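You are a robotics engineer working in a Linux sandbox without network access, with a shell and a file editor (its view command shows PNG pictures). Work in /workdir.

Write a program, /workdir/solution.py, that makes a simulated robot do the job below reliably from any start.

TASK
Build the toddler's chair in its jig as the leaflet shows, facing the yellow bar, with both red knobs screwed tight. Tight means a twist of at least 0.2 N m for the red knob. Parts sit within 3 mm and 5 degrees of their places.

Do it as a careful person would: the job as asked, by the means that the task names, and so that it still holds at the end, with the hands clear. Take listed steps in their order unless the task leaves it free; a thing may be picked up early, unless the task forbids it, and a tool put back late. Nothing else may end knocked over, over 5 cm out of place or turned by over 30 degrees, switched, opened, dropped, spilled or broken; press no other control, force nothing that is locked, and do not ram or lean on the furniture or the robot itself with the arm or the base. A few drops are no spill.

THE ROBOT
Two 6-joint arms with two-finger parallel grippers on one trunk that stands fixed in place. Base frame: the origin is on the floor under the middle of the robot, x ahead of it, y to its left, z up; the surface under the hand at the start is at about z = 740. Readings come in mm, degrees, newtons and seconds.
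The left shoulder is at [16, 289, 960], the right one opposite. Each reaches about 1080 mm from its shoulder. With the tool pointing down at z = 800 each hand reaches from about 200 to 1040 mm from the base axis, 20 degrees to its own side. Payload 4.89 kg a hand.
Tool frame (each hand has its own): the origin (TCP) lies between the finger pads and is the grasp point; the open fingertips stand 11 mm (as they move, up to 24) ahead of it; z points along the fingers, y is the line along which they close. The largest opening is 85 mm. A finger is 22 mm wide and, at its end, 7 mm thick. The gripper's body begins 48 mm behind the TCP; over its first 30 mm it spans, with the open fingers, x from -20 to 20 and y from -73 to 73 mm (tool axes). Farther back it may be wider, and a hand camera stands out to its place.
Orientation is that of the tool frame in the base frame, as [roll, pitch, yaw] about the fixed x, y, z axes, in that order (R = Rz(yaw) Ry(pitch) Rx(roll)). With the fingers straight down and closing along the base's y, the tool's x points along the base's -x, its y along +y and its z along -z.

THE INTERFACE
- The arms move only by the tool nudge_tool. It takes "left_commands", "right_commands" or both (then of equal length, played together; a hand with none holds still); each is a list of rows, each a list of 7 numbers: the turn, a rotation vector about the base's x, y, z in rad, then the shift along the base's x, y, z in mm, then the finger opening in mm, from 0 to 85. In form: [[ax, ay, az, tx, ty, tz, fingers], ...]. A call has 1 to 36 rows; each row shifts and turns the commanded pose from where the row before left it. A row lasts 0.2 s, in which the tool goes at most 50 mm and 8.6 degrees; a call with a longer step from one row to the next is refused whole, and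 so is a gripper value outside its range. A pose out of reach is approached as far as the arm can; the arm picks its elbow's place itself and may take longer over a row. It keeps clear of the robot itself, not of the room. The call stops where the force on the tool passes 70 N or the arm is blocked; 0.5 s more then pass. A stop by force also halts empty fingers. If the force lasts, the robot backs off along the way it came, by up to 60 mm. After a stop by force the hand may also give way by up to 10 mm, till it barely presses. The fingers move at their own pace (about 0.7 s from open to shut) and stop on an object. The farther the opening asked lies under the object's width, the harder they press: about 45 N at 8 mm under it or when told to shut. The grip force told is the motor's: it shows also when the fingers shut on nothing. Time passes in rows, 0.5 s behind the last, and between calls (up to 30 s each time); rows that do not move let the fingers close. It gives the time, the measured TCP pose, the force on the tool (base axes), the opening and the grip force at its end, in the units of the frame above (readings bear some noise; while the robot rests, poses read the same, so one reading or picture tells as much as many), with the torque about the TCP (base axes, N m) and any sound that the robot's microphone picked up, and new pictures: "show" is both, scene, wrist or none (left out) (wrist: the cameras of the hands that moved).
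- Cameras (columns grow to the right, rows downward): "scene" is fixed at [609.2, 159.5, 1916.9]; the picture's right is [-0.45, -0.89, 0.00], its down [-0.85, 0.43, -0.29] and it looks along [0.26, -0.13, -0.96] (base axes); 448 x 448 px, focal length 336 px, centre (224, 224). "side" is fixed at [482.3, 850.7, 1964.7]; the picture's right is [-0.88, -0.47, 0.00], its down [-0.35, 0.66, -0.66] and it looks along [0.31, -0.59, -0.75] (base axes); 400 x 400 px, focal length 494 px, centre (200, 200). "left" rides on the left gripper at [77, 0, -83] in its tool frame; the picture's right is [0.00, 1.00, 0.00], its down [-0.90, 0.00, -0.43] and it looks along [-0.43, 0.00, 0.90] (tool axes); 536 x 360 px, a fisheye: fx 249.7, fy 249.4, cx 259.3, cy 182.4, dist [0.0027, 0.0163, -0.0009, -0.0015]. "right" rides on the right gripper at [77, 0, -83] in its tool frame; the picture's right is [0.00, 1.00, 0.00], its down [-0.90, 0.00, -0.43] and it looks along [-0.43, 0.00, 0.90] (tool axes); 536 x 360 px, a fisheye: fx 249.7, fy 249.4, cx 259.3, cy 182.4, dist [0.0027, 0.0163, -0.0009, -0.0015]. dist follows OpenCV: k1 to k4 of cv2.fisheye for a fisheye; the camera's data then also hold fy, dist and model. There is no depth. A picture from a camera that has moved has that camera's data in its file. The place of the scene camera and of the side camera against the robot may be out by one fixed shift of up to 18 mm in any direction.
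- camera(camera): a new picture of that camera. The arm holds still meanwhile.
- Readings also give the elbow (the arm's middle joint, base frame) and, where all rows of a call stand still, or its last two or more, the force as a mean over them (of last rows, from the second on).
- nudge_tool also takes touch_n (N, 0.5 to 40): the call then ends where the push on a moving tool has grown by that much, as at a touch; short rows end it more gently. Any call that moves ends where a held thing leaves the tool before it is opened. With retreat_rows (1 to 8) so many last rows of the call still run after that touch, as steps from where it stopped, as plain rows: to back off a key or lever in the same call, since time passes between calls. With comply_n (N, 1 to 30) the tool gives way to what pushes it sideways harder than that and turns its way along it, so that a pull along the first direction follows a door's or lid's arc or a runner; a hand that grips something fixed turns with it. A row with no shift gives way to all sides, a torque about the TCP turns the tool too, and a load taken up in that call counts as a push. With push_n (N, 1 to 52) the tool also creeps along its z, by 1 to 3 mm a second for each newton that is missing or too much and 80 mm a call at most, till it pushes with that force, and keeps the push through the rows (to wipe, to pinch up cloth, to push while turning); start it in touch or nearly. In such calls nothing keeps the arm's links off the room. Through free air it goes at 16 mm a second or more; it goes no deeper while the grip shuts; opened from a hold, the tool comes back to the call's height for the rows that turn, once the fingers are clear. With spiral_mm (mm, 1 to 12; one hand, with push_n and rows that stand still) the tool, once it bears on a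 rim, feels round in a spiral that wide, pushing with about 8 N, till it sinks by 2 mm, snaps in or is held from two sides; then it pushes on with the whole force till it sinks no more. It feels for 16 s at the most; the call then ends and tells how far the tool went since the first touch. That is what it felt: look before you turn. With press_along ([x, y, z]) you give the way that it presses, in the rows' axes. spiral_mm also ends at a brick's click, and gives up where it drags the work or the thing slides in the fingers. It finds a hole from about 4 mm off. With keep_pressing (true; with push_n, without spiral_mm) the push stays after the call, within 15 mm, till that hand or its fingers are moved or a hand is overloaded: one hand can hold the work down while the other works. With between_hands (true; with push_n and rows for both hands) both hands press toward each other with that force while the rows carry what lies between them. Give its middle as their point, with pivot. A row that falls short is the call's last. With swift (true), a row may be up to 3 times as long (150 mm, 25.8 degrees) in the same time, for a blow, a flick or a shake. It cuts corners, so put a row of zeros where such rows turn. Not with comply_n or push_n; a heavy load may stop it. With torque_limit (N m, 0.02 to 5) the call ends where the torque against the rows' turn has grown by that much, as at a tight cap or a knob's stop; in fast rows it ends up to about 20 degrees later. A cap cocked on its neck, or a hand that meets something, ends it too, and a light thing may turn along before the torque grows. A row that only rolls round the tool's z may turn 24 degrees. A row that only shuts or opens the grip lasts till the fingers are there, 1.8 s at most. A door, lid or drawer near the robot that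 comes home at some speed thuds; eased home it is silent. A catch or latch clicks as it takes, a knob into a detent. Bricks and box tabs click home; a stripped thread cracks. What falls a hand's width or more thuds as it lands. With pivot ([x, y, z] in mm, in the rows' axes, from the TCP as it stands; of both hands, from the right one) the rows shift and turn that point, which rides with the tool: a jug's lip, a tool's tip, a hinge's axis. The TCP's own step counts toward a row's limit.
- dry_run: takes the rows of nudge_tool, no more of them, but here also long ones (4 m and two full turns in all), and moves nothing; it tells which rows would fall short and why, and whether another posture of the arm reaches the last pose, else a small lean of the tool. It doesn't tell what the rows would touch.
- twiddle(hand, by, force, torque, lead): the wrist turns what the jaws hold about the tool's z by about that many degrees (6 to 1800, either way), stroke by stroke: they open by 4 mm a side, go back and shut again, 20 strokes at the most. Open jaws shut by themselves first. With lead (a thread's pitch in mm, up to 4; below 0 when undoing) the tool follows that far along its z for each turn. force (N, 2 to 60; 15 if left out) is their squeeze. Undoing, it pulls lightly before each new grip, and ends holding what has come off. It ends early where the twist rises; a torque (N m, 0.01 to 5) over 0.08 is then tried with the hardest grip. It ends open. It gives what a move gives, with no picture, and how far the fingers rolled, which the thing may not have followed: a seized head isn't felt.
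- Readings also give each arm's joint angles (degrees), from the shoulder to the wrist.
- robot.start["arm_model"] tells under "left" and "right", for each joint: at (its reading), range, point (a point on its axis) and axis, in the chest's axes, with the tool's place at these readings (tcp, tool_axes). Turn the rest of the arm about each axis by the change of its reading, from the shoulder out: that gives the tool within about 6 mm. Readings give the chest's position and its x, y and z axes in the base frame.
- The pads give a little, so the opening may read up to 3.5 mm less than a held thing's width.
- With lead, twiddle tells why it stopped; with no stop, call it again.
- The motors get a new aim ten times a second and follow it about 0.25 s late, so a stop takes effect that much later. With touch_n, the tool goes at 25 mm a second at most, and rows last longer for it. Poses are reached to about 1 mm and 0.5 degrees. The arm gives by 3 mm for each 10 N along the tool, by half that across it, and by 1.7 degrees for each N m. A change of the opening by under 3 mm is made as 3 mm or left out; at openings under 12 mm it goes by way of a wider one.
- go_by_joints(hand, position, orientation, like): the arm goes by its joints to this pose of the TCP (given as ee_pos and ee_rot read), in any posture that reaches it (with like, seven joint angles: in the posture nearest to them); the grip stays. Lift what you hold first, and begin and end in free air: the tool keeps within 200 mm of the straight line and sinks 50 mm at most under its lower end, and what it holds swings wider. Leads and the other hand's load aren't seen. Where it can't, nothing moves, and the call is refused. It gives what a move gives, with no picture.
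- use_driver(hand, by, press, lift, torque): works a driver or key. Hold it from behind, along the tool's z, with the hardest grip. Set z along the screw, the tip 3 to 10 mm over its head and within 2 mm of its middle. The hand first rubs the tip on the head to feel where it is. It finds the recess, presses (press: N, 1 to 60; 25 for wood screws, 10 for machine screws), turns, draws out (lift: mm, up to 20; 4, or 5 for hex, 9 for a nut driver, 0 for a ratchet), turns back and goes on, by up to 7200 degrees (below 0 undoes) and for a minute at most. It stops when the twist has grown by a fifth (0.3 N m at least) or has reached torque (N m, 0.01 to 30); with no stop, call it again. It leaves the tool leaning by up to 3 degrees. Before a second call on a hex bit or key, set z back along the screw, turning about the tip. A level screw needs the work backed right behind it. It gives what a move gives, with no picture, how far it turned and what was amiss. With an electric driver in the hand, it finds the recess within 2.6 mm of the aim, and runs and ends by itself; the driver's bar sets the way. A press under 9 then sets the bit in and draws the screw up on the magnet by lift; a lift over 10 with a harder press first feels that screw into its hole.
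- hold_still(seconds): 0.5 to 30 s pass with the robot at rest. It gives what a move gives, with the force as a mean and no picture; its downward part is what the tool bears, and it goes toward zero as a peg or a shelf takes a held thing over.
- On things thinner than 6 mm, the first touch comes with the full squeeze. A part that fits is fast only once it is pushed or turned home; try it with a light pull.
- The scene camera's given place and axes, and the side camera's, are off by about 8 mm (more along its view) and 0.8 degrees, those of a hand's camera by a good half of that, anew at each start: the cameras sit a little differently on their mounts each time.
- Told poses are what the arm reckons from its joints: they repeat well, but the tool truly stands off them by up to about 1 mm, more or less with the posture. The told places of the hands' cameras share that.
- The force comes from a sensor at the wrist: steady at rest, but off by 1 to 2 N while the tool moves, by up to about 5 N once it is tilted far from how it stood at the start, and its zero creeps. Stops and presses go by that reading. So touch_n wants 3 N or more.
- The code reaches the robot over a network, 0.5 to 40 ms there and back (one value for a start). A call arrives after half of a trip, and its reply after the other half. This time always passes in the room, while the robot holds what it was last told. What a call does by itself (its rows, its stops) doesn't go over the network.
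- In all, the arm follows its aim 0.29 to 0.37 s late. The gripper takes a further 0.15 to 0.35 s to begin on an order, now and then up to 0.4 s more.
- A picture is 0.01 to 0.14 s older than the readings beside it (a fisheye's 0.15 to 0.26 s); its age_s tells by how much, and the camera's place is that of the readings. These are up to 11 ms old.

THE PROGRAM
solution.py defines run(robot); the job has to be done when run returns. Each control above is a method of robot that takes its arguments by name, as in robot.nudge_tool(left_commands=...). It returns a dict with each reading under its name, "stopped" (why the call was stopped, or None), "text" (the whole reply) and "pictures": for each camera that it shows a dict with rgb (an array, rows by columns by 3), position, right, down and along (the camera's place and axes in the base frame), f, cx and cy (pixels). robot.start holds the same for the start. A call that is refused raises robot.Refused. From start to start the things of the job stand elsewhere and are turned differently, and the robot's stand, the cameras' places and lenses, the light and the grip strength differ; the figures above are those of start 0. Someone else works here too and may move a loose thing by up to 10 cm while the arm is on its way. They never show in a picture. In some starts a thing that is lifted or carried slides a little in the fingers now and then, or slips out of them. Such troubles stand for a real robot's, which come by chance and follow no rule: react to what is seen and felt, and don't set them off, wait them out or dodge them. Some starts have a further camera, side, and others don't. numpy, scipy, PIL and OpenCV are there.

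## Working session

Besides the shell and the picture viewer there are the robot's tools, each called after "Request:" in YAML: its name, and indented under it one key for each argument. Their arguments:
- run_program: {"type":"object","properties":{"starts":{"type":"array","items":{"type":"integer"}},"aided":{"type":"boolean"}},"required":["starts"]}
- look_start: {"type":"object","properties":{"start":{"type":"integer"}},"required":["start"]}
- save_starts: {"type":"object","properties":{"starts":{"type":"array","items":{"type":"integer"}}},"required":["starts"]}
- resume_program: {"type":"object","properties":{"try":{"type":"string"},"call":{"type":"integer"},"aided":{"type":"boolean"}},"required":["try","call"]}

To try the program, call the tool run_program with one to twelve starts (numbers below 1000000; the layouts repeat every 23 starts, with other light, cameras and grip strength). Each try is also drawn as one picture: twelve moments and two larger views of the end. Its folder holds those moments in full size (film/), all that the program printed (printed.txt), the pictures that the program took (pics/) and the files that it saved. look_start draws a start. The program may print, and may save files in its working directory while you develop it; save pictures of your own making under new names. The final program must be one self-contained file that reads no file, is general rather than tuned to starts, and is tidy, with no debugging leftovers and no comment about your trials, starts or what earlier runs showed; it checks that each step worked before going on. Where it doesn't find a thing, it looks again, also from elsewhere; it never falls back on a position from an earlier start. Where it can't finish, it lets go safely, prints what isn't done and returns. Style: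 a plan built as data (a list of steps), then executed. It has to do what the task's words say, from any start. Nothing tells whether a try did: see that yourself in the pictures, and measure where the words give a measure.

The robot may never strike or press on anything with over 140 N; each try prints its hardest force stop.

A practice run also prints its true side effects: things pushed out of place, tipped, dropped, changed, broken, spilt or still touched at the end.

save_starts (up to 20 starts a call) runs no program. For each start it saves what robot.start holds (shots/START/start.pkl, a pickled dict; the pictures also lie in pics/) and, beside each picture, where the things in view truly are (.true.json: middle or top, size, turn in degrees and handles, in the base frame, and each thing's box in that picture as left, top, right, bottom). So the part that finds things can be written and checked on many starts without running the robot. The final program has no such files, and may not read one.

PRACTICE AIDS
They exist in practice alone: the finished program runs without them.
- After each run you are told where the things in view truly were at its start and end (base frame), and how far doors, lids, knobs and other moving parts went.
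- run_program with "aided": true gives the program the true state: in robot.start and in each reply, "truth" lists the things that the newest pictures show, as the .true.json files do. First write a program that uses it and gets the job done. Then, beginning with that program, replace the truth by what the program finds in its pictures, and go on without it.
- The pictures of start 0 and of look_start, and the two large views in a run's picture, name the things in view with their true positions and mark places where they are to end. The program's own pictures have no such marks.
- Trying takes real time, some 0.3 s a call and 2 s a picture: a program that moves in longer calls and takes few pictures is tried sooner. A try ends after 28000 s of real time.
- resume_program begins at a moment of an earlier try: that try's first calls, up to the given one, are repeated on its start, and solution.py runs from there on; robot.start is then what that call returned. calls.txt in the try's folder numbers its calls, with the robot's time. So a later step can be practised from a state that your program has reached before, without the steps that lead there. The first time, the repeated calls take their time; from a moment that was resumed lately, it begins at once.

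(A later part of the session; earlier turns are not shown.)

```bash
cd /workdir && cat src/i_job.py
```

```text
# ---------------------------------------------------------------------------
# The job: what is known of the table, and the actions that the plan is made of
# ---------------------------------------------------------------------------

# Poses of the left tool as (position, azimuth, tilt); those of the right tool mirror them.
PARK = ((560, 480, 1120), 0, 10)
OVERLOOKS = (((700, 400, 1120), 0, 5), ((900, 380, 1070), -65, 25), ((870, 150, 1080), -40, 10),
             ((700, 40, 1060), -15, 25), ((780, 20, 1070), 35, 20))
# Tool poses whose camera looks past the fingers at the origin: by direction, then by distance.
LOOKOUTS = np.array([[tool_pose((0, 0, 0), azimuth, tilt, roll) @ shift(0.3 * away - 77, 0, 83 - 0.95 * away)
                      for away in (190, 250, 320)]
                     for azimuth in range(0, 360, 20)
                     for tilt, roll in ((5, 0), (25, 0), (45, 0), (60, 0), (60, 180), (85, 180), (75, 90), (75, -90))])

TOOL_SPREADS = spreads(0.8, 0.8, 0.8, 0.12, 0.12, 0.12)
HOLD_SPREADS = spreads(3, 1, 3, 0.7, 3, 0.7)
SLIDES = grid(spreads(15, 0, 15, pitch=18), spreads(2.5, 1, 2.5, 1, 2, 1))
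NUDGES = grid(spreads(14, 14, yaw=8), spreads(2, 2, 1, 1, 1, 2))
SPIRAL = np.array([(r * math.cos(0.55 * k), r * math.sin(0.55 * k), 0)
                   for k, r in enumerate([*np.linspace(0, 1, 33), 0.7, 0.3, 0])])
CONFIRMED = 0.5
THREAD_LEAD, THREAD_LENGTH, TIGHT = 1.0, 6.0, 0.2


def mirrored(hand, position, azimuth, tilt):
    side = 1 if hand == "left" else -1
    return tool_pose(np.multiply(position, (1, side, 1)), side * azimuth, tilt)


class Place:
    """Where a part belongs in the jig's frame.

    It meets the others at entry above that, and is stirred that far along its x and y if it sticks. It is let go
    at the pose early in its own frame, or up to slack higher if it goes no further while it is held.
    """

    def __init__(self, kind, home, entry, early=shift(), slack=3.0, stir=(2, 2)):
        self.kind, self.home, self.entry, self.early, self.slack, self.stir = kind, home, entry, early, slack, stir
        self.rise = entry - early[2, 3] + HOVER


class Job:
    def __init__(self, robot):
        self.cell, self.built, self.tight, self.surveys, self.transfer = Cell(robot), {}, set(), 0, None
        self.things = [Thing("unseen", np.eye(4), Shape([box((540, 1300), 1800, (700, 1000))]))]

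    # What is known

    def home(self, place):
        return first(self.things, "jig").pose @ place.home

    def goal(self, place):
        return self.home(place) @ place.early

    def loose(self, *kinds):
        return [thing for thing in without(self.things, *self.built.values()) if thing.kind in kinds and not thing.hand]

    def next_place(self, kind):
        return next(place for place in PLACES if place.kind == kind and place not in self.built)

    def undone(self):
        return ([f"fitting a {place.kind}" for place in without(PLACES, *self.built)]
                + ["tightening a knob" for place in without(PLACES, *self.tight) if place.kind == "knob"])

    def is_exposed(self, place):
        """Whether the built part at a place could come off: it is not screwed on, and no later part lies over it."""
        part, later = self.built[place], PLACES[PLACES.index(place) + 1:]
        above = Solids([(thing, thing.pose) for spot, thing in self.built.items() if spot in later])
        lifted = np.array([moved(part.pose, height * UP) for height in (5, 40, 80)])
        return (part.pose - self.home(place))[2, 3] > -0.5 and above.clearances(part.shape.body, lifted, 1).min() > 0

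    def load(self, hand):
        return next((thing for thing in self.things if thing.hand == hand), None)

    def room(self, hand, *also):
        """The room of a hand, with the other arm where it is and at further poses of its tool."""
        return Room(hand, self.things, [self.cell.tool(other(hand)), *also], self.cell.gap(other(hand)))

    def later(self, place):
        """The things as they will stand when it is the turn of a place."""
        earlier = [p for p in PLACES[:PLACES.index(place)] if p not in self.built]
        used = self.loose(*{p.kind for p in earlier} - {place.kind})
        return without(self.things, *used) + [Thing(p.kind, self.home(p)) for p in earlier]

    # Moving about

    def travel(self, hand, goal, opening=None):
        """Go to the goal by a free route, and arrive with that opening."""
        load = self.load(hand)
        if opening is not None:
            self.cell.grip(hand, min(opening, self.cell.openings[hand]))
        path = self.room(hand).route(self.cell.tool(hand), goal, self.cell.gap(hand), load)
        if path is None:
            raise Mishap("there is no free way")
        for pose in path[1:]:
            gap = self.cell.gap(hand)
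            self.cell.glide(hand, pose, 0.6 if load else 1.0)
            if load and self.cell.gap(hand) < gap - 6:
                raise Mishap(f"the {load.kind} slipped out")
        if opening is not None:
            self.cell.grip(hand, opening)

    def advance(self, hand, goal, way):
        """Feel along the way to the goal with open fingers."""
        if self.cell.feel(hand, goal, 7, step=4) > 2:
            self.cell.glide(hand, moved(self.cell.tool(hand), 40 * way))
            raise Mishap("the fingers met something on their way")

    def lookouts(self, point, room):
        """Free poses of the tool from which its camera looks at a point, the nearest in each direction."""
        poses = moved(LOOKOUTS, point)
        clear = (room.clearances(poses.reshape(-1, 4, 4), 85, spare=10) >= MARGIN).reshape(poses.shape[:2])
        return poses[clear.any(1), clear.argmax(1)[clear.any(1)]]

    def park(self, hand):
        if gap_between(self.cell.tool(hand), mirrored(hand, *PARK))[0] > 10:
            self.travel(hand, mirrored(hand, *PARK), 85)

    # Finding things

    def overview(self):
        """Views of the table from above, from somewhat other places each time."""
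        views, rng = [], np.random.default_rng(self.surveys)
        for hand in HANDS:
            self.park(other(hand))
            for overlook in OVERLOOKS:
                pose = moved(mirrored(hand, *overlook), min(self.surveys, 1) * rng.uniform((-50, -50, -20), (20, 50, 30)))
                poses = np.array([moved(pose, (-back, 0, back / 2)) for back in (0, 60, 120, 180)])
                for pose in poses[self.room(hand).clearances(poses, 85) >= MARGIN][:1]:
                    self.travel(hand, pose, 85)
                    views += self.cell.look(hand)
            self.park(hand)
        self.surveys += 1
        return views

    def find_fixtures(self, views):
        """Find the table and the large things on it, and with them how the cameras sit."""
        for hand, camera in self.cell.cameras.items():
            camera.table_colour = table_colour([view for view in views if view.hand == hand])
        things, mounts = [table_top(views)], {camera: spreads(4, 4, 4, 0.5, 0.5, 0.5) for camera in self.cell.cameras.values()}
        for kind, floor in (("seat", TABLE_Z + 22), ("jig", TABLE_Z), ("leaflet", TABLE_Z - 1.5), ("rack", TABLE_Z)):
            evidence = Evidence(views, things, materials_of(kind))
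            poses = placings(kind, resting(kind, np.eye(4), floor), evidence, 6)
            thing, _ = find(kind, poses, ON_LEVEL, views, things, evidence, {} if kind == "leaflet" else mounts)
            if thing:
                things.append(thing)
            elif kind != "leaflet":
                raise Mishap(f"the {kind} was not found")
        things += [Thing(kind, first(things, "rack").pose @ socket) for kind, socket in RACK_SOCKETS]
        marks = [thing for thing in things if thing.kind not in ("table", "leaflet")]
        free = {**mounts, **{thing: spreads(5, 5, yaw=3) for thing in marks},
                **{view.offsets[view.hand]: 0.6 * TOOL_SPREADS for view in views}}
        fit(views, marks, free, things, (6, 4, 2.5))
        self.things = [table_top(views), *things[1:], Thing("stand", moved(first(things, "seat").pose, -22 * UP))]

    def confirm(self, views, thing, spread, least):
        """Fit a thing to the views; False where they show less than that share of its edges."""
        free = {thing: spread, **({views[0].offsets[views[0].hand]: TOOL_SPREADS} if len(views) == 1 else {})}
        share, count = support(fit(views, [thing], free, self.things), thing)
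        return share > least or count < 15

    def search(self, kind, views, known):
        """Look for a part that lies as it came; in doubt or after a mishap also at known poses and any other way."""
        evidence = Evidence(views, self.things, materials_of(kind))
        usual = resting(kind, np.eye(4), TABLE_Z + (22 if kind in ("seat", "knob") else 0))
        part, merit = find(kind, placings(kind, usual, evidence, 4), ON_LEVEL, views, self.things, evidence)
        if merit < 0.62 or self.surveys > 1:
            tops = [seat.pose[2, 3] + 16 for seat in self.things if seat.kind == "seat"]
            levels = [(floor, evidence) for floor in (TABLE_Z, TABLE_Z + 24, *tops)]
            levels += [(floor, Shading(views, self.things, materials_of(kind), 2)) for floor in tops]
            poses = [pose for tip in TIPS[kind] for floor, signs in levels
                     for pose in placings(kind, resting(kind, tip, floor), signs, 2)]
            another, its_merit = find(kind, known + poses + tumbled(kind, evidence), ANYHOW, views, self.things, evidence)
            if its_merit > merit + 0.03:
                part, merit = another, its_merit
                part.pose[2, 3] += max(0, TABLE_Z - apply(part.pose, part.shape.skin)[:, 2].min())
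        return part if merit > 0.45 else None

    def close_views(self, part):
        """Up to three views of a part from close by, from directions that differ as much as they can."""
        middle, core, views = pivot_of(part)[:3, 3], apply(part.pose, part.shape.core[:40]), []
        hand, poses = max(((hand, self.lookouts(middle, self.room(hand))) for hand in HANDS), key=lambda pair: len(pair[1]))
        eyes = (poses @ self.cell.last_views[hand].mount)[:, :3, 3]
        screen = Solids([(thing, thing.pose) for thing in without(self.things, part)])
        seen = [np.mean(screen.cast(eye, unit(core - eye))[0] > np.linalg.norm(core - eye, axis=1)) for eye in eyes]
        worth, ways, apart = seen / np.linalg.norm(eyes - middle, axis=1), unit(eyes - middle), np.ones(len(eyes))
        while len(views) < 3 and (worth * apart).any():
            k = (worth * apart).argmax()
            worth[k] = 0
            if self.room(hand).route(self.cell.tool(hand), poses[k], 85, persist=False):
                self.travel(hand, poses[k], 85)
                views += self.cell.look(hand)
                apart = np.minimum(apart, np.linalg.norm(ways - ways[k], axis=1))
        self.park(hand)
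        return views

    def inspect(self, part):
        """Tell from close by which way round a part lies; forget it if it is not there."""
        views, others = self.close_views(part), without(self.things, part)
        if views:
            evidence = Evidence(views, others, materials_of(part.kind), 2)
            found, merit = find(part.kind, *lookalikes(part, others), views, others, evidence)
            if merit < 0.35:
                return self.things.remove(part)
            part.pose = found.pose
        if part.kind in ("spindle", "seat") and part.pose[:3, 2] @ (-0.3, 0, 1) < 0:
            part.pose = part.pose @ about(part.shape.body.middle, turn("x", 180))
        if SYMMETRY[part.kind] > 4:
            part.pose = part.pose @ turn("z", -math.degrees(math.atan2(part.pose[2, 0], part.pose[2, 1])))

    def missing(self):
        return [kind for kind, count in KIT.items() for _ in range(count - sum(t.kind == kind for t in self.things))]

    def is_gone(self, views, part):
        """Whether neither the edges nor the colour of a built part show where it was."""
        return (not self.confirm(views, part, spreads(), 0.3)
                and Evidence(views, without(self.things, part), materials_of(part.kind)).gain(part)[0] < 0)

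    def count_in(self, part):
        """Count a loose part as built if it sits at a free place of its kind."""
        for place in without(PLACES, *self.built):
            if part.kind == place.kind and self.is_at(part.pose, self.home(place), part.kind):
                part.pose, self.built[place] = self.home(place), part

    def survey(self):
        """Bring what is known up to date with new views, and with further ones if a part is missing."""
        for _ in range(2):
            views = self.overview()
            if not self.loose("jig"):
                self.find_fixtures(views)
            for leaflet in self.loose("leaflet"):
                self.confirm(views, leaflet, spreads(20, 20, yaw=5), 0)
            doubted = [part for part in self.loose(*KIT) if not self.confirm(views, part, spreads(3, 3, yaw=2), 0.72)]
            doubted += [self.built.pop(place) for place, part in list(self.built.items())
                        if self.is_exposed(place) and self.is_gone(views, part)]
            self.things = without(self.things, *doubted)
            trusted = list(self.things)
            for kind in self.missing():
                known = [part.pose for part in doubted if part.kind == kind] + [self.home(self.next_place(kind))]
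                self.things += filter(None, [self.search(kind, views, known)])
            for part in self.loose(*KIT):
                self.count_in(part)
            for part in without(self.loose(*KIT), *trusted):
                if lean(part.pose) > 0.1 or part.kind not in PEGS and self.surveys > 1:
                    self.inspect(part)
                    self.count_in(part)
            if not self.missing():
                return

    def check(self):
        self.survey()
        if self.undone():
            raise Mishap("the chair has come apart")

    def sight(self, hand, part, tolerance):
        """Fix where a part lies from close by; it has to be within tolerance of where it was thought to be."""
        before, views = part.pose, self.cell.look(hand)
        if support(edges_of(views, [part], self.things), part)[1] >= 15:
            share = relocate(views, part, self.things, spreads(2, 2, yaw=2), NUDGES)
            if share < 0.35 or misplacement(part.kind, part.pose, before)[0] > tolerance:
                raise Mishap(f"the {part.kind} is not where it was")

    # Taking and leaving

    def approach(self, transfer):
        """Go up to a part that lies, looking at it twice on the way; returns the pose at which the fingers grip."""
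        hand, part, way, self.transfer = transfer.hand, transfer.part, transfer.way, transfer
        self.park(other(hand))
        stops = np.array([moved(part.pose @ transfer.entry, (STANDOFF + extra) * way) for extra in range(0, 81, 20)])
        clear = np.logical_and.accumulate(self.room(hand).clearances(stops[1:], transfer.grasps.opening, spare=5) > 8)
< truncated lines 273-341 >
...t
        cell.glide(hand, rest @ scoops.entries[index], 0.2)
        cell.glide(hand, cell.aims[hand] @ shift(z=-STANDOFF), 0.5)

    def put_away(self, part):
        """Get a held part out of the hand: the seat onto its stand, any other onto the table."""
        if part.kind == "seat":
            return self.put_back(part)
        hand, turns = part.hand, spins(part.kind)
        room, tips = Room(hand, without(self.things, part)), tips_for(Thing(part.kind, self.cell.tool(hand) @ part.pose))
        for height, tip in itertools.product((0, 7, 14, 21, 35), tips):
            for spot in itertools.islice(staging_spots(part.kind, tip, self.things), 30):
                raised = Thing(part.kind, moved(spot, height * UP))
                ease = room.access(raised.pose @ turns @ inverse(part.pose), self.transfer.grasps, raised, 2 * HOVER)[0]
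                if np.isfinite(ease).any():
                    return self.set_down(part, spot @ turns[ease.argmax()], height)
        raise Mishap(f"there is no place to put the {part.kind} down")

    def clear_hands(self):
        self.cell.wait()
        for hand in sorted(HANDS, key=lambda hand: self.load(hand) is not None):
            part = self.load(hand)
            if part and self.cell.gap(hand) < 4:
                self.things.remove(part)
            elif part:
                self.put_away(part)
            elif self.cell.openings[hand] < self.cell.gap(hand) - 3:
                self.cell.grip(hand, min(85.0, self.cell.gap(hand) + 12))
            self.park(hand)

    def blame(self):
        """Make the last grasp less likely to be chosen again."""
        if self.transfer:
            self.transfer.grasps.costs[self.transfer.row] += 0.4

    def stage(self, part, place, later):
        """Move a part to where it can go on to its place among the later things; False if there is no way to."""
        transfer = staging(part, self.things, later, self.goal(place), place.rise)
        if transfer:
            self.take(transfer)
            self.set_down(part, transfer.goal)
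        return transfer is not None

    def drag(self, part):
        """Press on a part that the fingers cannot get round and draw it out; False if there is no way to."""
        plan = dragging(part, self.things)
        if plan is None:
            return False
        (hand, press, by), cell, before = plan, self.cell, part.pose
        self.park(other(hand))
        self.travel(hand, moved(press, 40 * UP), 0)
        self.sight(hand, part, 8)
        press = part.pose @ inverse(before) @ press
        cell.glide(hand, moved(press, 10 * UP), 0.5)
        cell.feel(hand, moved(press, -8 * UP), 4)
        touch = cell.aims[hand]
        cell.play(hand, [touch] * 6 + list(line(touch, moved(touch, by), 4)), push_n=12, press_along=[0, 0, -1])
        cell.settle(hand)
        cell.glide(hand, moved(cell.aims[hand], 40 * UP), 0.5)
        part.pose = moved(part.pose, by)
        self.sight(hand, part, 30)
        return True

    def fetch(self, part):
        """Put a part down in the open if it can be taken at all, else drag it; False if neither works."""
        transfer = easiest(part, self.things)
        if transfer is None:
            return self.drag(part)
        self.take(transfer)
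        self.put_away(part)
        return True

    def clear_round(self, part):
        """Move a thing that keeps the fingers from a part; False if there is none that can be moved."""
        for blocker in blockers(part, self.things, self.loose(*without(KIT, "seat"))):
            place = self.next_place(blocker.kind)
            if self.stage(blocker, place, self.later(place)):
                return True
        return False

    def lay_out(self):
        """Bring those bars nearer that could not be taken to their places when their turn comes."""
        for part in self.loose(*BARS):
            place = self.next_place(part.kind)
            for _ in range(2):
                later = self.later(place)
                if (Transfers(part, later).to_place(self.goal(place), place.rise) or self.stage(part, place, later)
                        or easiest(part, later) or not self.fetch(part)):
                    break

    def transfer_to(self, place):
        """A transfer of some part to the place, after moving it, or what is in its way, if need be."""
        parts, remedies = self.loose(place.kind), (lambda part: self.stage(part, place, self.things), self.fetch, self.clear_round)
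        for _ in range(5):
            transfer = best_of(Transfers(part, self.things).to_place(self.goal(place), place.rise) for part in parts)
            if transfer:
                return transfer
            if not any(remedy(part) for remedy in remedies for part in parts):
                break
        raise Mishap(f"no {place.kind} can be had")

    # Fitting parts

    def marks(self, place):
        """The jig and the built parts that are next to a place."""
        body, home = SHAPES[place.kind].body, self.home(place)[None]
        return [thing for thing in [first(self.things, "jig"), *self.built.values()]
                if Solids([(thing, thing.pose)]).clearances(body, home, 45)[0] < 45]

    def watch(self, part, place):
        """Bring the other hand's camera to a new place where it tells the most about the hovering part."""
        hand, watcher, marks = part.hand, other(part.hand), self.marks(place)
        room = self.room(watcher, moved(self.cell.tool(hand), -place.rise * UP))
        poses = self.lookouts(self.home(place)[:3, 3] + place.entry * UP, room)
        poses = poses[travel_costs(poses, self.cell.tool(watcher)[None])[:, 0] > 150]
        offsets = {h: Offset() for h in HANDS}
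        free = {part: HOLD_SPREADS, **{offset: 2 * TOOL_SPREADS for offset in offsets.values()}}

        def edges_from(camera_hand, pose):
            tools = {hand: self.cell.tool(hand), watcher: pose}
            view = self.cell.last_views[camera_hand].imagined(tools, offsets, self.cell.arms(tools))
            return edges_of([view], marks + [part], self.things)

        own, poses = edges_from(hand, self.cell.tool(watcher)), poses[::1 + len(poses) // 70]
        for k in np.argsort([doubt(own + edges_from(watcher, pose), part, free) for pose in poses])[:12]:
            if room.route(self.cell.tool(watcher), poses[k], 85, persist=False):
                return self.travel(watcher, poses[k], 85)
        raise Mishap("there is no place to watch from")

    def gauge(self, part, marks):
        """Find how a held part sits in the fingers; returns its pose against the marks."""
        views, before = self.cell.look(*HANDS), part.pose
        free = {offset: TOOL_SPREADS for offset in views[0].offsets.values()}
        free.update({camera: 0.5 * TOOL_SPREADS for camera in self.cell.cameras.values()})
        fit(views, marks, free, self.things, (5, 3))
        spread, slides = HOLD_SPREADS, SLIDES
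        if part.kind == "knob":
            spread, slides = spread * (1, 1, 1, 0, 0, 0), slides[slides[:, 4] == 0]
        if relocate(views, part, self.things, spread, slides) < 0.35:
            part.pose = before
            raise Mishap(f"the {part.kind} is not seen in the fingers")
        fit(views, marks + [part], {**free, part: spread}, self.things, (3, 2))
        return views[0].pose_of(part)

    def align(self, part, place, goal, height):
        """Bring the part straight over its goal, to that height; returns the pose of the tool that puts it there."""
        for _ in range(4):
            pose = self.gauge(part, self.marks(place))
            if SYMMETRY[part.kind] > 4:
                goal = goal @ turn("z", heading(inverse(goal) @ pose))
            target, above = goal @ inverse(pose) @ self.cell.tool(part.hand), (pose - goal)[2, 3]
            distance, angle = misplacement(part.kind, pose, moved(goal, above * UP))
            if distance > 40:
                raise Mishap(f"the {part.kind} sits far off in the fingers")
            self.cell.glide(part.hand, moved(target, height * UP), 0.4)
            if distance < 2 and angle < 1.5 and abs(above - height) < 5:
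                return target
        raise Mishap(f"the {part.kind} does not stay over its place")

    def height_over(self, hand, target):
        return (self.cell.tool(hand) - target)[2, 3]

    def insert(self, part, place, target):
        """Lower the part, stirring it where it has to find its way in; True if it is so far in that it can be let go."""
        hand, entry = part.hand, place.rise - HOVER
        if self.height_over(hand, target) > entry + 7:
            self.cell.glide(hand, moved(target, (entry + 5) * UP))
        for force in (5, 7, 10):
            self.cell.feel(hand, moved(target, (0 if place.early[2, 3] else -1.5) * UP), force, 2.0 if entry > 50 else 1.0)
            height = self.height_over(hand, target)
            if height < 3:
                break
            stir = SPIRAL * (*place.stir, 0) @ self.home(place)[:3, :3].T
            self.cell.play(hand, [moved(target, (height - 1.5) * UP + aside) for aside in stir])
            if force > 5 and self.height_over(hand, target) > height - 0.8:
                break
        pose, goal = self.gauge(part, self.marks(place)), self.goal(place)
        height = (pose - goal)[2, 3]
        return height < place.slack and max(misplacement(part.kind, moved(pose, -height * UP), goal)) < 4.5

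    def put_in(self, part, place, goal):
        """Get the hovering part into its place: where it sticks, first set it straight there, then begin anew."""
        for _ in range(2):
            self.watch(part, place)
            target = self.align(part, place, goal, place.rise)
            for _ in range(2):
                if self.insert(part, place, target):
                    return
                target = self.align(part, place, goal, self.height_over(part.hand, target) + 2)
            self.cell.glide(part.hand, moved(target, place.rise * UP), 0.3)
        raise Mishap(f"the {part.kind} does not go in")

    @staticmethod
    def is_at(pose, goal, kind):
        distance, angle = misplacement(kind, pose, goal)
        return abs(pose[2, 3] - goal[2, 3]) < 3 and distance < 5 and angle < 2.5 + 2 * (kind in ("knob", "post"))

    def build(self, place):
        if place in self.built:
            return
        transfer = self.transfer_to(place)
        hand, part, goal = transfer.hand, transfer.part, transfer.goal
        self.take(transfer)
        self.travel(hand, moved(goal @ inverse(part.pose), place.rise * UP))
        self.put_in(part, place, goal)
        self.release(part)
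        home = part.pose = goal @ inverse(place.early)
        views, marks = self.cell.look(*HANDS), self.marks(place)
        free = {offset: TOOL_SPREADS for offset in views[0].offsets.values()}
        fit(views, marks, free, self.things, (4, 2.5))
        share, _ = support(fit(views, marks + [part], {**free, part: spreads(0.7, 0.7, 4, 1, 1, 1)}, self.things), part)
        if share < CONFIRMED or not self.is_at(part.pose, home, part.kind):
            raise Mishap(f"the {part.kind} is not home")
        part.pose, self.built[place] = home, part

    # Screwing

    def stroke(self, knob, seated):
        """A hand, its tool poses in the knob's frame along a long clockwise stroke, and its ways in at these."""
        grasps, best = grasps_of("knob")[0], (0.0,)
        for hand in HANDS:
            room = Room(hand, without(self.things, knob))
            ease, ways = room.access(moved(knob.pose, (seated - knob.pose)[:3, 3]) @ grasps.poses,
                                     grasps, Thing("knob", seated), THREAD_LENGTH)
            for row, start, count in itertools.product(range(len(ease)), range(24), range(4, 10)):
                run = (start - np.arange(count)) % 24
                score = count + 2 * ease[row, run].min() - 2 * grasps.costs[row]
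                if score > best[0]:
                    best = (score, hand, grasps.poses[row, run], ways[row, run])
        if len(best) == 1:
            raise Mishap("the knob is out of reach")
        return best[1:]

    def tighten(self, place):
        """Turn a knob stroke by stroke, in small steps near the end of its thread, till it is tight.

        The twist has to pass the mark by a margin, which shrinks where the fingers keep slipping round the knob.
        """
        if place in self.tight:
            return
        knob, cell, opening = self.built[place], self.cell, grasps_of("knob")[0].opening
        seated = moved(self.home(place), -THREAD_LENGTH * UP)
        hand, stations, ways = self.stroke(knob, seated)
        self.park(other(hand))
        self.travel(hand, moved(knob.pose @ stations[-1], STANDOFF * ways[-1]), opening)
        view, = cell.look(hand)
        fit([view], self.marks(place), {view.offsets[hand]: TOOL_SPREADS}, self.things, (5, 3))
        knob.pose = moved(knob.pose, (apply(view.tools[hand] @ inverse(view.tool(hand)), self.home(place)[:3, 3])
                                      - knob.pose[:3, 3]) * (1, 1, 0))
        cell.glide(hand, moved(knob.pose @ stations[-1], 40 * ways[-1]))
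        self.advance(hand, knob.pose @ stations[-1], ways[-1])

        def swing(poses, lead=0.0):
            """Go through the poses, sinking with the thread; returns the twist on the tool at the last."""
            path = []
            for pose in poses:
                knob.pose[2, 3] = max(knob.pose[2, 3] - lead * 15 / 360, seated[2, 3])
                path += list(between(path[-1] if path else cell.aims[hand], knob.pose @ pose, (0.5, 1)))
            cell.play(hand, path + path[-1:])
            return cell.twist_about(hand, knob.pose[:3, 3])

        idle, margin = [swing([station]) for station in stations[::-1]][::-1], 0.08
        for _ in range(4000 // (15 * (len(stations) - 1))):
            cell.grip(hand, 10)
            if cell.gap(hand) < 23:
                cell.grip(hand, opening)
                raise Mishap("the fingers missed the knob")
            pace, peak = len(stations) - 1 if (knob.pose - seated)[2, 3] > 1.3 else 1, 0.0
            for k in range(pace, len(stations), pace):
                peak = max(peak, swing(stations[k + 1 - pace:k + 1], THREAD_LEAD) - idle[k])
                if peak > TIGHT + margin:
                    break
            readings = 5 if pace == 1 else 1
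            held = cell.twist_about(hand, knob.pose[:3, 3], readings)
            cell.grip(hand, opening)
            cell.settle(hand)
            idle[k] = cell.twist_about(hand, knob.pose[:3, 3], readings)
            if pace == 1 and held - idle[k] > TIGHT + margin:
                self.tight.add(place)
                return cell.glide(hand, moved(cell.tool(hand), STANDOFF * ways[k]), 0.5)
            swing(stations[k - 1::-1])
            if peak > TIGHT:
                margin = max(margin - 0.01, 0.02)
        raise Mishap("the knob does not get tight")
```

```bash
cd /workdir && sed -n 268,345p src/i_job.py; cat src/j_run.py; cat src/f_grasp.py
```

```text
        """Go up to a part that lies, looking at it twice on the way; returns the pose at which the fingers grip."""
        hand, part, way, self.transfer = transfer.hand, transfer.part, transfer.way, transfer
        self.park(other(hand))
        stops = np.array([moved(part.pose @ transfer.entry, (STANDOFF + extra) * way) for extra in range(0, 81, 20)])
        clear = np.logical_and.accumulate(self.room(hand).clearances(stops[1:], transfer.grasps.opening, spare=5) > 8)
        self.travel(hand, stops[clear.sum()], transfer.grasps.opening)
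        self.sight(hand, part, 8)
        self.advance(hand, moved(part.pose @ transfer.entry, STANDOFF * way), way)
        self.sight(hand, part, 8)
        return part.pose @ transfer.entry

    def take(self, transfer):
        cell, hand, part, grasps = self.cell, transfer.hand, transfer.part, transfer.grasps
        entry = self.approach(transfer)
        cell.glide(hand, moved(entry, 40 * transfer.way))
        self.advance(hand, entry, transfer.way)
        if grasps.style == "scoop":
            cell.glide(hand, entry @ inverse(transfer.entry) @ transfer.shut, 0.2)
        if grasps.style == "rough":
            cell.play(hand, [moved(cell.aims[hand], -3.5 * UP)] * 2)
        cell.grip(hand, 0)
        if not grasps.width - 4 < cell.gap(hand) < grasps.width + (10 if grasps.style in ("rough", "skewed") else 2.5):
            cell.grip(hand, grasps.opening)
            cell.glide(hand, moved(entry, STANDOFF * transfer.way))
            raise Mishap(f"the fingers missed the {part.kind}")
        part.hand, part.pose = hand, inverse(transfer.hold)
        if grasps.style == "scoop":
            rim, tips = standing_up(transfer.hold)
            part.pose = inverse(rim)
            cell.follow(hand, entry @ inverse(transfer.entry) @ tips @ rim)
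            self.regrip(part, transfer.hold)
        lifts = np.array([moved(cell.aims[hand], height * UP) for height in (3, 10, 20, 35, 50)])
        cell.glide(hand, lifts[(self.room(hand).clearances(lifts, grasps.width, part) + np.arange(5) / 9).argmax()], 0.4)

    def regrip(self, seat, hold):
        """Stand the hanging seat on its lower edge, and take it at another hold."""
        cell, hand = self.cell, seat.hand
        cell.feel(hand, moved(cell.aims[hand], -40 * UP), 8, step=1.5)
        cell.grip(hand, 26)
        cell.glide(hand, cell.tool(hand) @ seat.pose @ hold, 0.2)
        cell.grip(hand, 0)
        seat.pose = inverse(hold)

    def release(self, part):
        """Open the fingers and draw them back."""
        hand, tool, grasps = part.hand, self.cell.tool(part.hand), self.transfer.grasps
        room, rested = Room(hand, without(self.things, part)), Thing(part.kind, tool @ part.pose)
        ease, way = room.access(tool[None], grasps, rested)
        self.cell.grip(hand, grasps.opening)
        part.hand, part.pose = None, rested.pose
        self.cell.glide(hand, moved(self.cell.aims[hand], STANDOFF * (way[0] if np.isfinite(ease[0]) else -tool[:3, 2])), 0.5)

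    def set_down(self, part, spot, height=0):
        """Lower a part onto a spot, or to that height over it where the fingers would touch first, and let go."""
        hand, target = part.hand, moved(spot @ inverse(part.pose), height * UP)
        self.travel(hand, moved(target, 2 * HOVER * UP))
        self.cell.feel(hand, moved(target, -6 * UP), 3.5, step=1.5)
        self.release(part)
        part.pose = spot
        self.sight(hand, part, 100)

    def put_back(self, seat):
        """Undo a scoop on the seat's stand."""
        cell, hand, scoops, index = self.cell, seat.hand, grasps_of("seat")[0], (self.transfer.row, 0)
        rim, tips = standing_up(scoops.poses[index])
        rest = next((rest for rest, ways in stand_rests(self.things) if (hand, index[0]) in ways), None)
        if rest is None:
            raise Mishap("the seat cannot be put back")
        self.travel(hand, moved(rest @ tips[-1] @ inverse(seat.pose), 10 * UP))
        self.regrip(seat, rim)
        cell.follow(hand, rest @ tips[::-1] @ rim)
        cell.glide(hand, rest @ scoops.shuts[index], 0.4)
        cell.grip(hand, scoops.opening)
        seat.hand, seat.pose = None, rest
        cell.glide(hand, rest @ scoops.entries[index], 0.2)
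        cell.glide(hand, cell.aims[hand] @ shift(z=-STANDOFF), 0.5)

    def put_away(self, part):


# ---------------------------------------------------------------------------
# The plan
# ---------------------------------------------------------------------------

PLACES = [
    *[Place("leg", shift(x, y, 6), entry=20, slack=8) for x, y in LEG_SPOTS],
    *[Place("side", shift(0, y, 56), entry=100, slack=40) for y in (85, -85)],
    Place("cross", shift(0, 0, 56) @ turn("z", 90), entry=16, stir=(4, 0.6)),
    Place("seat", shift(SEAT_X, 0, 140), entry=16, early=shift(z=9) @ turn("y", 1.5)),
    *[Place("spindle", shift(BACK_X, y, 141), entry=15, slack=6) for y in SPINDLE_Y],
    *[Place("post", shift(BACK_X, y, 141), entry=15, slack=6) for y in POST_Y],
    Place("rail", shift(BACK_X, 0, 306) @ turn("z", 90), entry=46, slack=20),
    *[Place("knob", shift(BACK_X, y, 340 + THREAD_LENGTH), entry=6) for y in POST_Y],
]

Step = collections.namedtuple("Step", "name action arguments", defaults=[()])
PLAN = [
    Step("clear the hands", Job.clear_hands),
    Step("look over the table", Job.survey),
    Step("lay out the bars", Job.lay_out),
    *[Step(f"fit a {place.kind}", Job.build, (place,)) for place in PLACES],
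    *[Step("tighten a knob", Job.tighten, (place,)) for place in PLACES if place.kind == "knob"],
    Step("check the chair", Job.check),
]
ATTEMPTS = 6


def run(robot):
    """Work through the plan; after a mishap go through it anew, passing over what is done."""
    job, mishaps = Job(robot), collections.Counter()
    while max(mishaps.values(), default=0) < ATTEMPTS:
        try:
            for step in PLAN:
                step.action(job, *step.arguments)
            print("The chair is built.")
            return
        except Mishap as mishap:
            print(f"{step.name}: {mishap}")
            mishaps[step] += 1
            job.blame()
    with contextlib.suppress(Mishap):
        job.clear_hands()
    print("Not done:", ", ".join(job.undone()) or "checking the chair")


# ---------------------------------------------------------------------------
# Grasps: tool poses in the frame of a part
# ---------------------------------------------------------------------------

ROLLS, SKEWS = (turn("z", 0), turn("z", 180)), (-32, -18, 18, 32)


class Grasps:
    """Grasps across one width, each in all turns that the part's symmetry allows.

    rated holds (cost, pose), and where they differ from that pose, where the fingers shut and where they come in.
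    Only those that fit are firm enough to put the part in its place. Rough and skewed grasps reach farther, and turn
    the part as the fingers shut; a scoop slides one finger under the part and lifts it before they shut.
    """

    def __init__(self, kind, width, opening, rated, fits=False, style="plain"):
        self.width, self.opening, self.fits, self.style = width, opening, fits, style
        self.poses, self.shuts, self.entries = (np.array([spins(kind) @ row[min(column, len(row) - 1)] for row in rated])
                                                for column in (1, 2, 3))
        self.costs = np.array([row[0] for row in rated], float)


def by_tips(point, width, tilt, roll):
    """The tool, leaning along x, with the lowest corners of its pads at the height of the point."""
    tips = np.add(point, 11 * abs(math.sin(math.radians(tilt))) * UP)
    return tool_pose(tips, 0, tilt, roll) @ shift(z=-pad_tip(width))


def peg_grasps(kind, width, heights, best_tilt):
    """Near its top: deep in the fingers, or so shallow that the tips clear a table on which the peg lies."""
    rated = []
    for (rank, z), tilt, roll in itertools.product(enumerate(heights), (30, 40, 50, 60, 75, 90), (0, 180)):
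        cost, pose = 0.3 * rank + abs(tilt - best_tilt) / 30 + roll / 150, tool_pose((0, 0, z), 0, tilt, roll)
        corner = width / 2 - 2.3 - 11 * math.cos(math.radians(tilt))
        rated += [(cost, pose @ shift(z=-6)), (cost + 1.5, shift(corner) @ pose @ shift(z=-pad_tip(width)))]
    return Grasps(kind, width, round(width) + 14, rated, fits=True)


def lying_grasps(kind, width, floors, places, fits=False, skews=(0,)):
    """From above, across a long part that lies on one of the floors: poses under its middle with x along it."""
    rated = [(abs(x) / 30 + abs(tilt) / 60 + flip / 900 + abs(skew) / 20 + (kind in BARS and floor[2, 2] < 0.5),
              floor @ shift(x) @ hold, floor @ shift(x) @ turn("z", skew) @ hold)
             for floor, x, skew, flip in itertools.product(floors, places, skews, (0, 180))
             for tilt in ((40, 52) if skew else (0, 15, 30, 45, 55, 64))
             for hold in [by_tips((0, 0, 2.5), width, tilt, flip)]]
    if any(skews):
        return Grasps(kind, width, 80, rated, style="skewed")
    return Grasps(kind, width, round(width) + (16 if kind in BARS else 14), rated, fits)


def bar_grasps(kind, near, far):
    """Across a bar's width or its height, from either face, at places near its middle and far from it."""
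    _, width, height = np.ptp(SHAPES[kind].skin, axis=0)
    near, far = (sorted({sign * x for x in places for sign in (-1, 1)}) for places in (near, far))
    families = [rough_grasps(kind, near + far)]
    for across, deep, rolls in ((width, height, (0, 180)), (height, width, (90, 270))):
        floors = [shift(z=height / 2) @ turn("x", roll) @ shift(z=-deep / 2) for roll in rolls]
        families += [lying_grasps(kind, across, floors, near, fits=True), lying_grasps(kind, across, floors, far),
                     lying_grasps(kind, across, floors, near, skews=SKEWS)]
    return families


def fallen_peg_grasps(kind, width, middle, places):
    floors = [shift(width / 2, 0, middle) @ turn("y", -90) @ roll for roll in ROLLS]
    return [lying_grasps(kind, width, floors, places), lying_grasps(kind, width, floors, places[:3], skews=SKEWS)]


def rough_grasps(kind, places):
    """Grasps that lean sideways over a bar that is too far off for others."""
    _, width, height = np.ptp(SHAPES[kind].skin, axis=0)
    rated, opening = [], round(width) + 18
    for x, tilt, flip, side, leaning, skew in itertools.product(
            places, (0, 20, 40, 55), (0, 180), (-1, 1), (6, 10, 13, 17, 21, 28, 35), (0, 12)):
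        pose = turn("z", side * skew) @ turn("x", side * leaning) @ tool_pose((0, 0, 0), 0, tilt, flip)
        corners = apply(pose, [(u, v * (gap / 2 + thick), pad_tip(gap)) for gap, thick in ((width, 0), (opening, 7))
                               for v in (-1, 1) for u in (-11, 11)])
        pads = corners[:4].reshape(2, 2, 3)
        middle, rise = pads[np.arange(2), pads[..., 2].argmin(1)], 1.8 - corners[:, 2].min()
        if middle[:, 2].max() + rise < height - 3.5 and (tilt or not skew):
            rated.append((2 + abs(x) / 80 + tilt / 100 + leaning / 10 + skew / 12,
                          by_tips((x, 0, middle[:, 2].mean() + rise), width, tilt, flip),
                          shift(x - pads[..., 0].mean(), -middle[:, 1].mean(), rise) @ pose))
    return Grasps(kind, width, opening, rated, style="rough")


def seat_grasps():
    """At any edge, the front first: at its middle, or beside that and slanting."""
    deep, entry = tool_pose((-93, 0, 8), 0, 90.7, 90), tool_pose((-102, 0, 17.5), 0, 64, 90)
    lifted, rated = shift(5, 0, 45) @ about((-113, 0, 0.5), turn("y", -12)) @ entry, []
    for quarters, side, roll in itertools.product(range(4), (0, 1, -1), ROLLS):
        spot = turn("z", 90 * quarters) @ shift(-6 * (quarters % 2), 38 * side)
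        slant = about((0, 0, 14), turn("y", -22 * side)) @ roll
        swing = shift(-4.5 * abs(side)) @ about((-110, 0, 0), turn("z", -22 * side))
        rated.append((quarters % 2 + (quarters == 2) + abs(side),
                      spot @ deep @ slant, spot @ lifted @ slant, spot @ swing @ entry @ roll))
    return [Grasps("seat", 16, 40, rated, fits=True, style="scoop"),
            Grasps("seat", 16, 40, [row[:2] for row in rated], fits=True)]


def standing_up(hold):
    """The hold at the rim that a scoop gives for a deep one, and the seat's poses as it tips up on its far edge.

    By its rim alone the seat is too heavy to be carried level; standing, it can be taken deeper.
    """
    edge = turn("z", 90 * round(math.degrees(math.atan2(hold[1, 2], hold[0, 2])) / 90))
    tips = np.array([shift(-20 - angle / 2, 0, angle / 12) @ about((113, 0, 0), turn("y", angle)) for angle in range(15, 73, 3)])
    return edge @ shift(-20) @ inverse(edge) @ hold, edge @ tips @ inverse(edge)


def knob_grasps():
    """Deep ones for a knob that stands upright, which also serve to turn it; shallow ones from all round; any at all."""
    upright = [(abs(tilt - 53) / 15, by_tips((4 + 11 * math.cos(math.radians(tilt)), 0, 2.2), 27, tilt, 0))
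               for tilt in (45, 53, 60, 66)]
    others = [(2.5 + abs(tilt - 60) / 60 + roll / 150 - depth / 10,
               tool_pose((0, 0, z), 0, tilt, roll) @ shift(z=depth - pad_tip(27)))
              for tilt, roll, z, depth in itertools.product(range(15, 181, 15), (0, 180), (8.5, 12), (4.5, 7.5))]
    askew = [(4, tool_pose((0, 0, 12), 0, tilt, roll) @ shift(z=3.5 - pad_tip(27)))
             for tilt, roll in itertools.product(range(15, 180, 15), range(0, 360, 15))]
    return [Grasps("knob", 27, 39, upright, fits=True), Grasps("knob", 27, 39, others, fits=True),
            Grasps("knob", 27, 48, askew, style="skewed")]


@functools.lru_cache(maxsize=None)
def grasps_of(kind):
    return {"seat": seat_grasps, "knob": knob_grasps,
            "side": lambda: bar_grasps(kind, (24, 45), (70,)),
            "cross": lambda: bar_grasps(kind, (0, 30, 55), (102, 111)),
            "rail": lambda: bar_grasps(kind, (0, 22, 45), (70, 100)),
            "leg": lambda: [peg_grasps(kind, 22, (116, 98), 40), *fallen_peg_grasps(kind, 22, 92, (0, 22, -22)),
                            *fallen_peg_grasps(kind, 28, 25, (0, 12, -12))[:1]],
            "post": lambda: [peg_grasps(kind, 22, (146, 128), 50), *fallen_peg_grasps(kind, 22, 90, (0, 28, -28, 56, -56))],
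            "spindle": lambda: [peg_grasps(kind, 17.6, (112, 135), 50),
                                *fallen_peg_grasps(kind, 17.6, 90, (0, 28, -28, 55, -55))]}[kind]()
```

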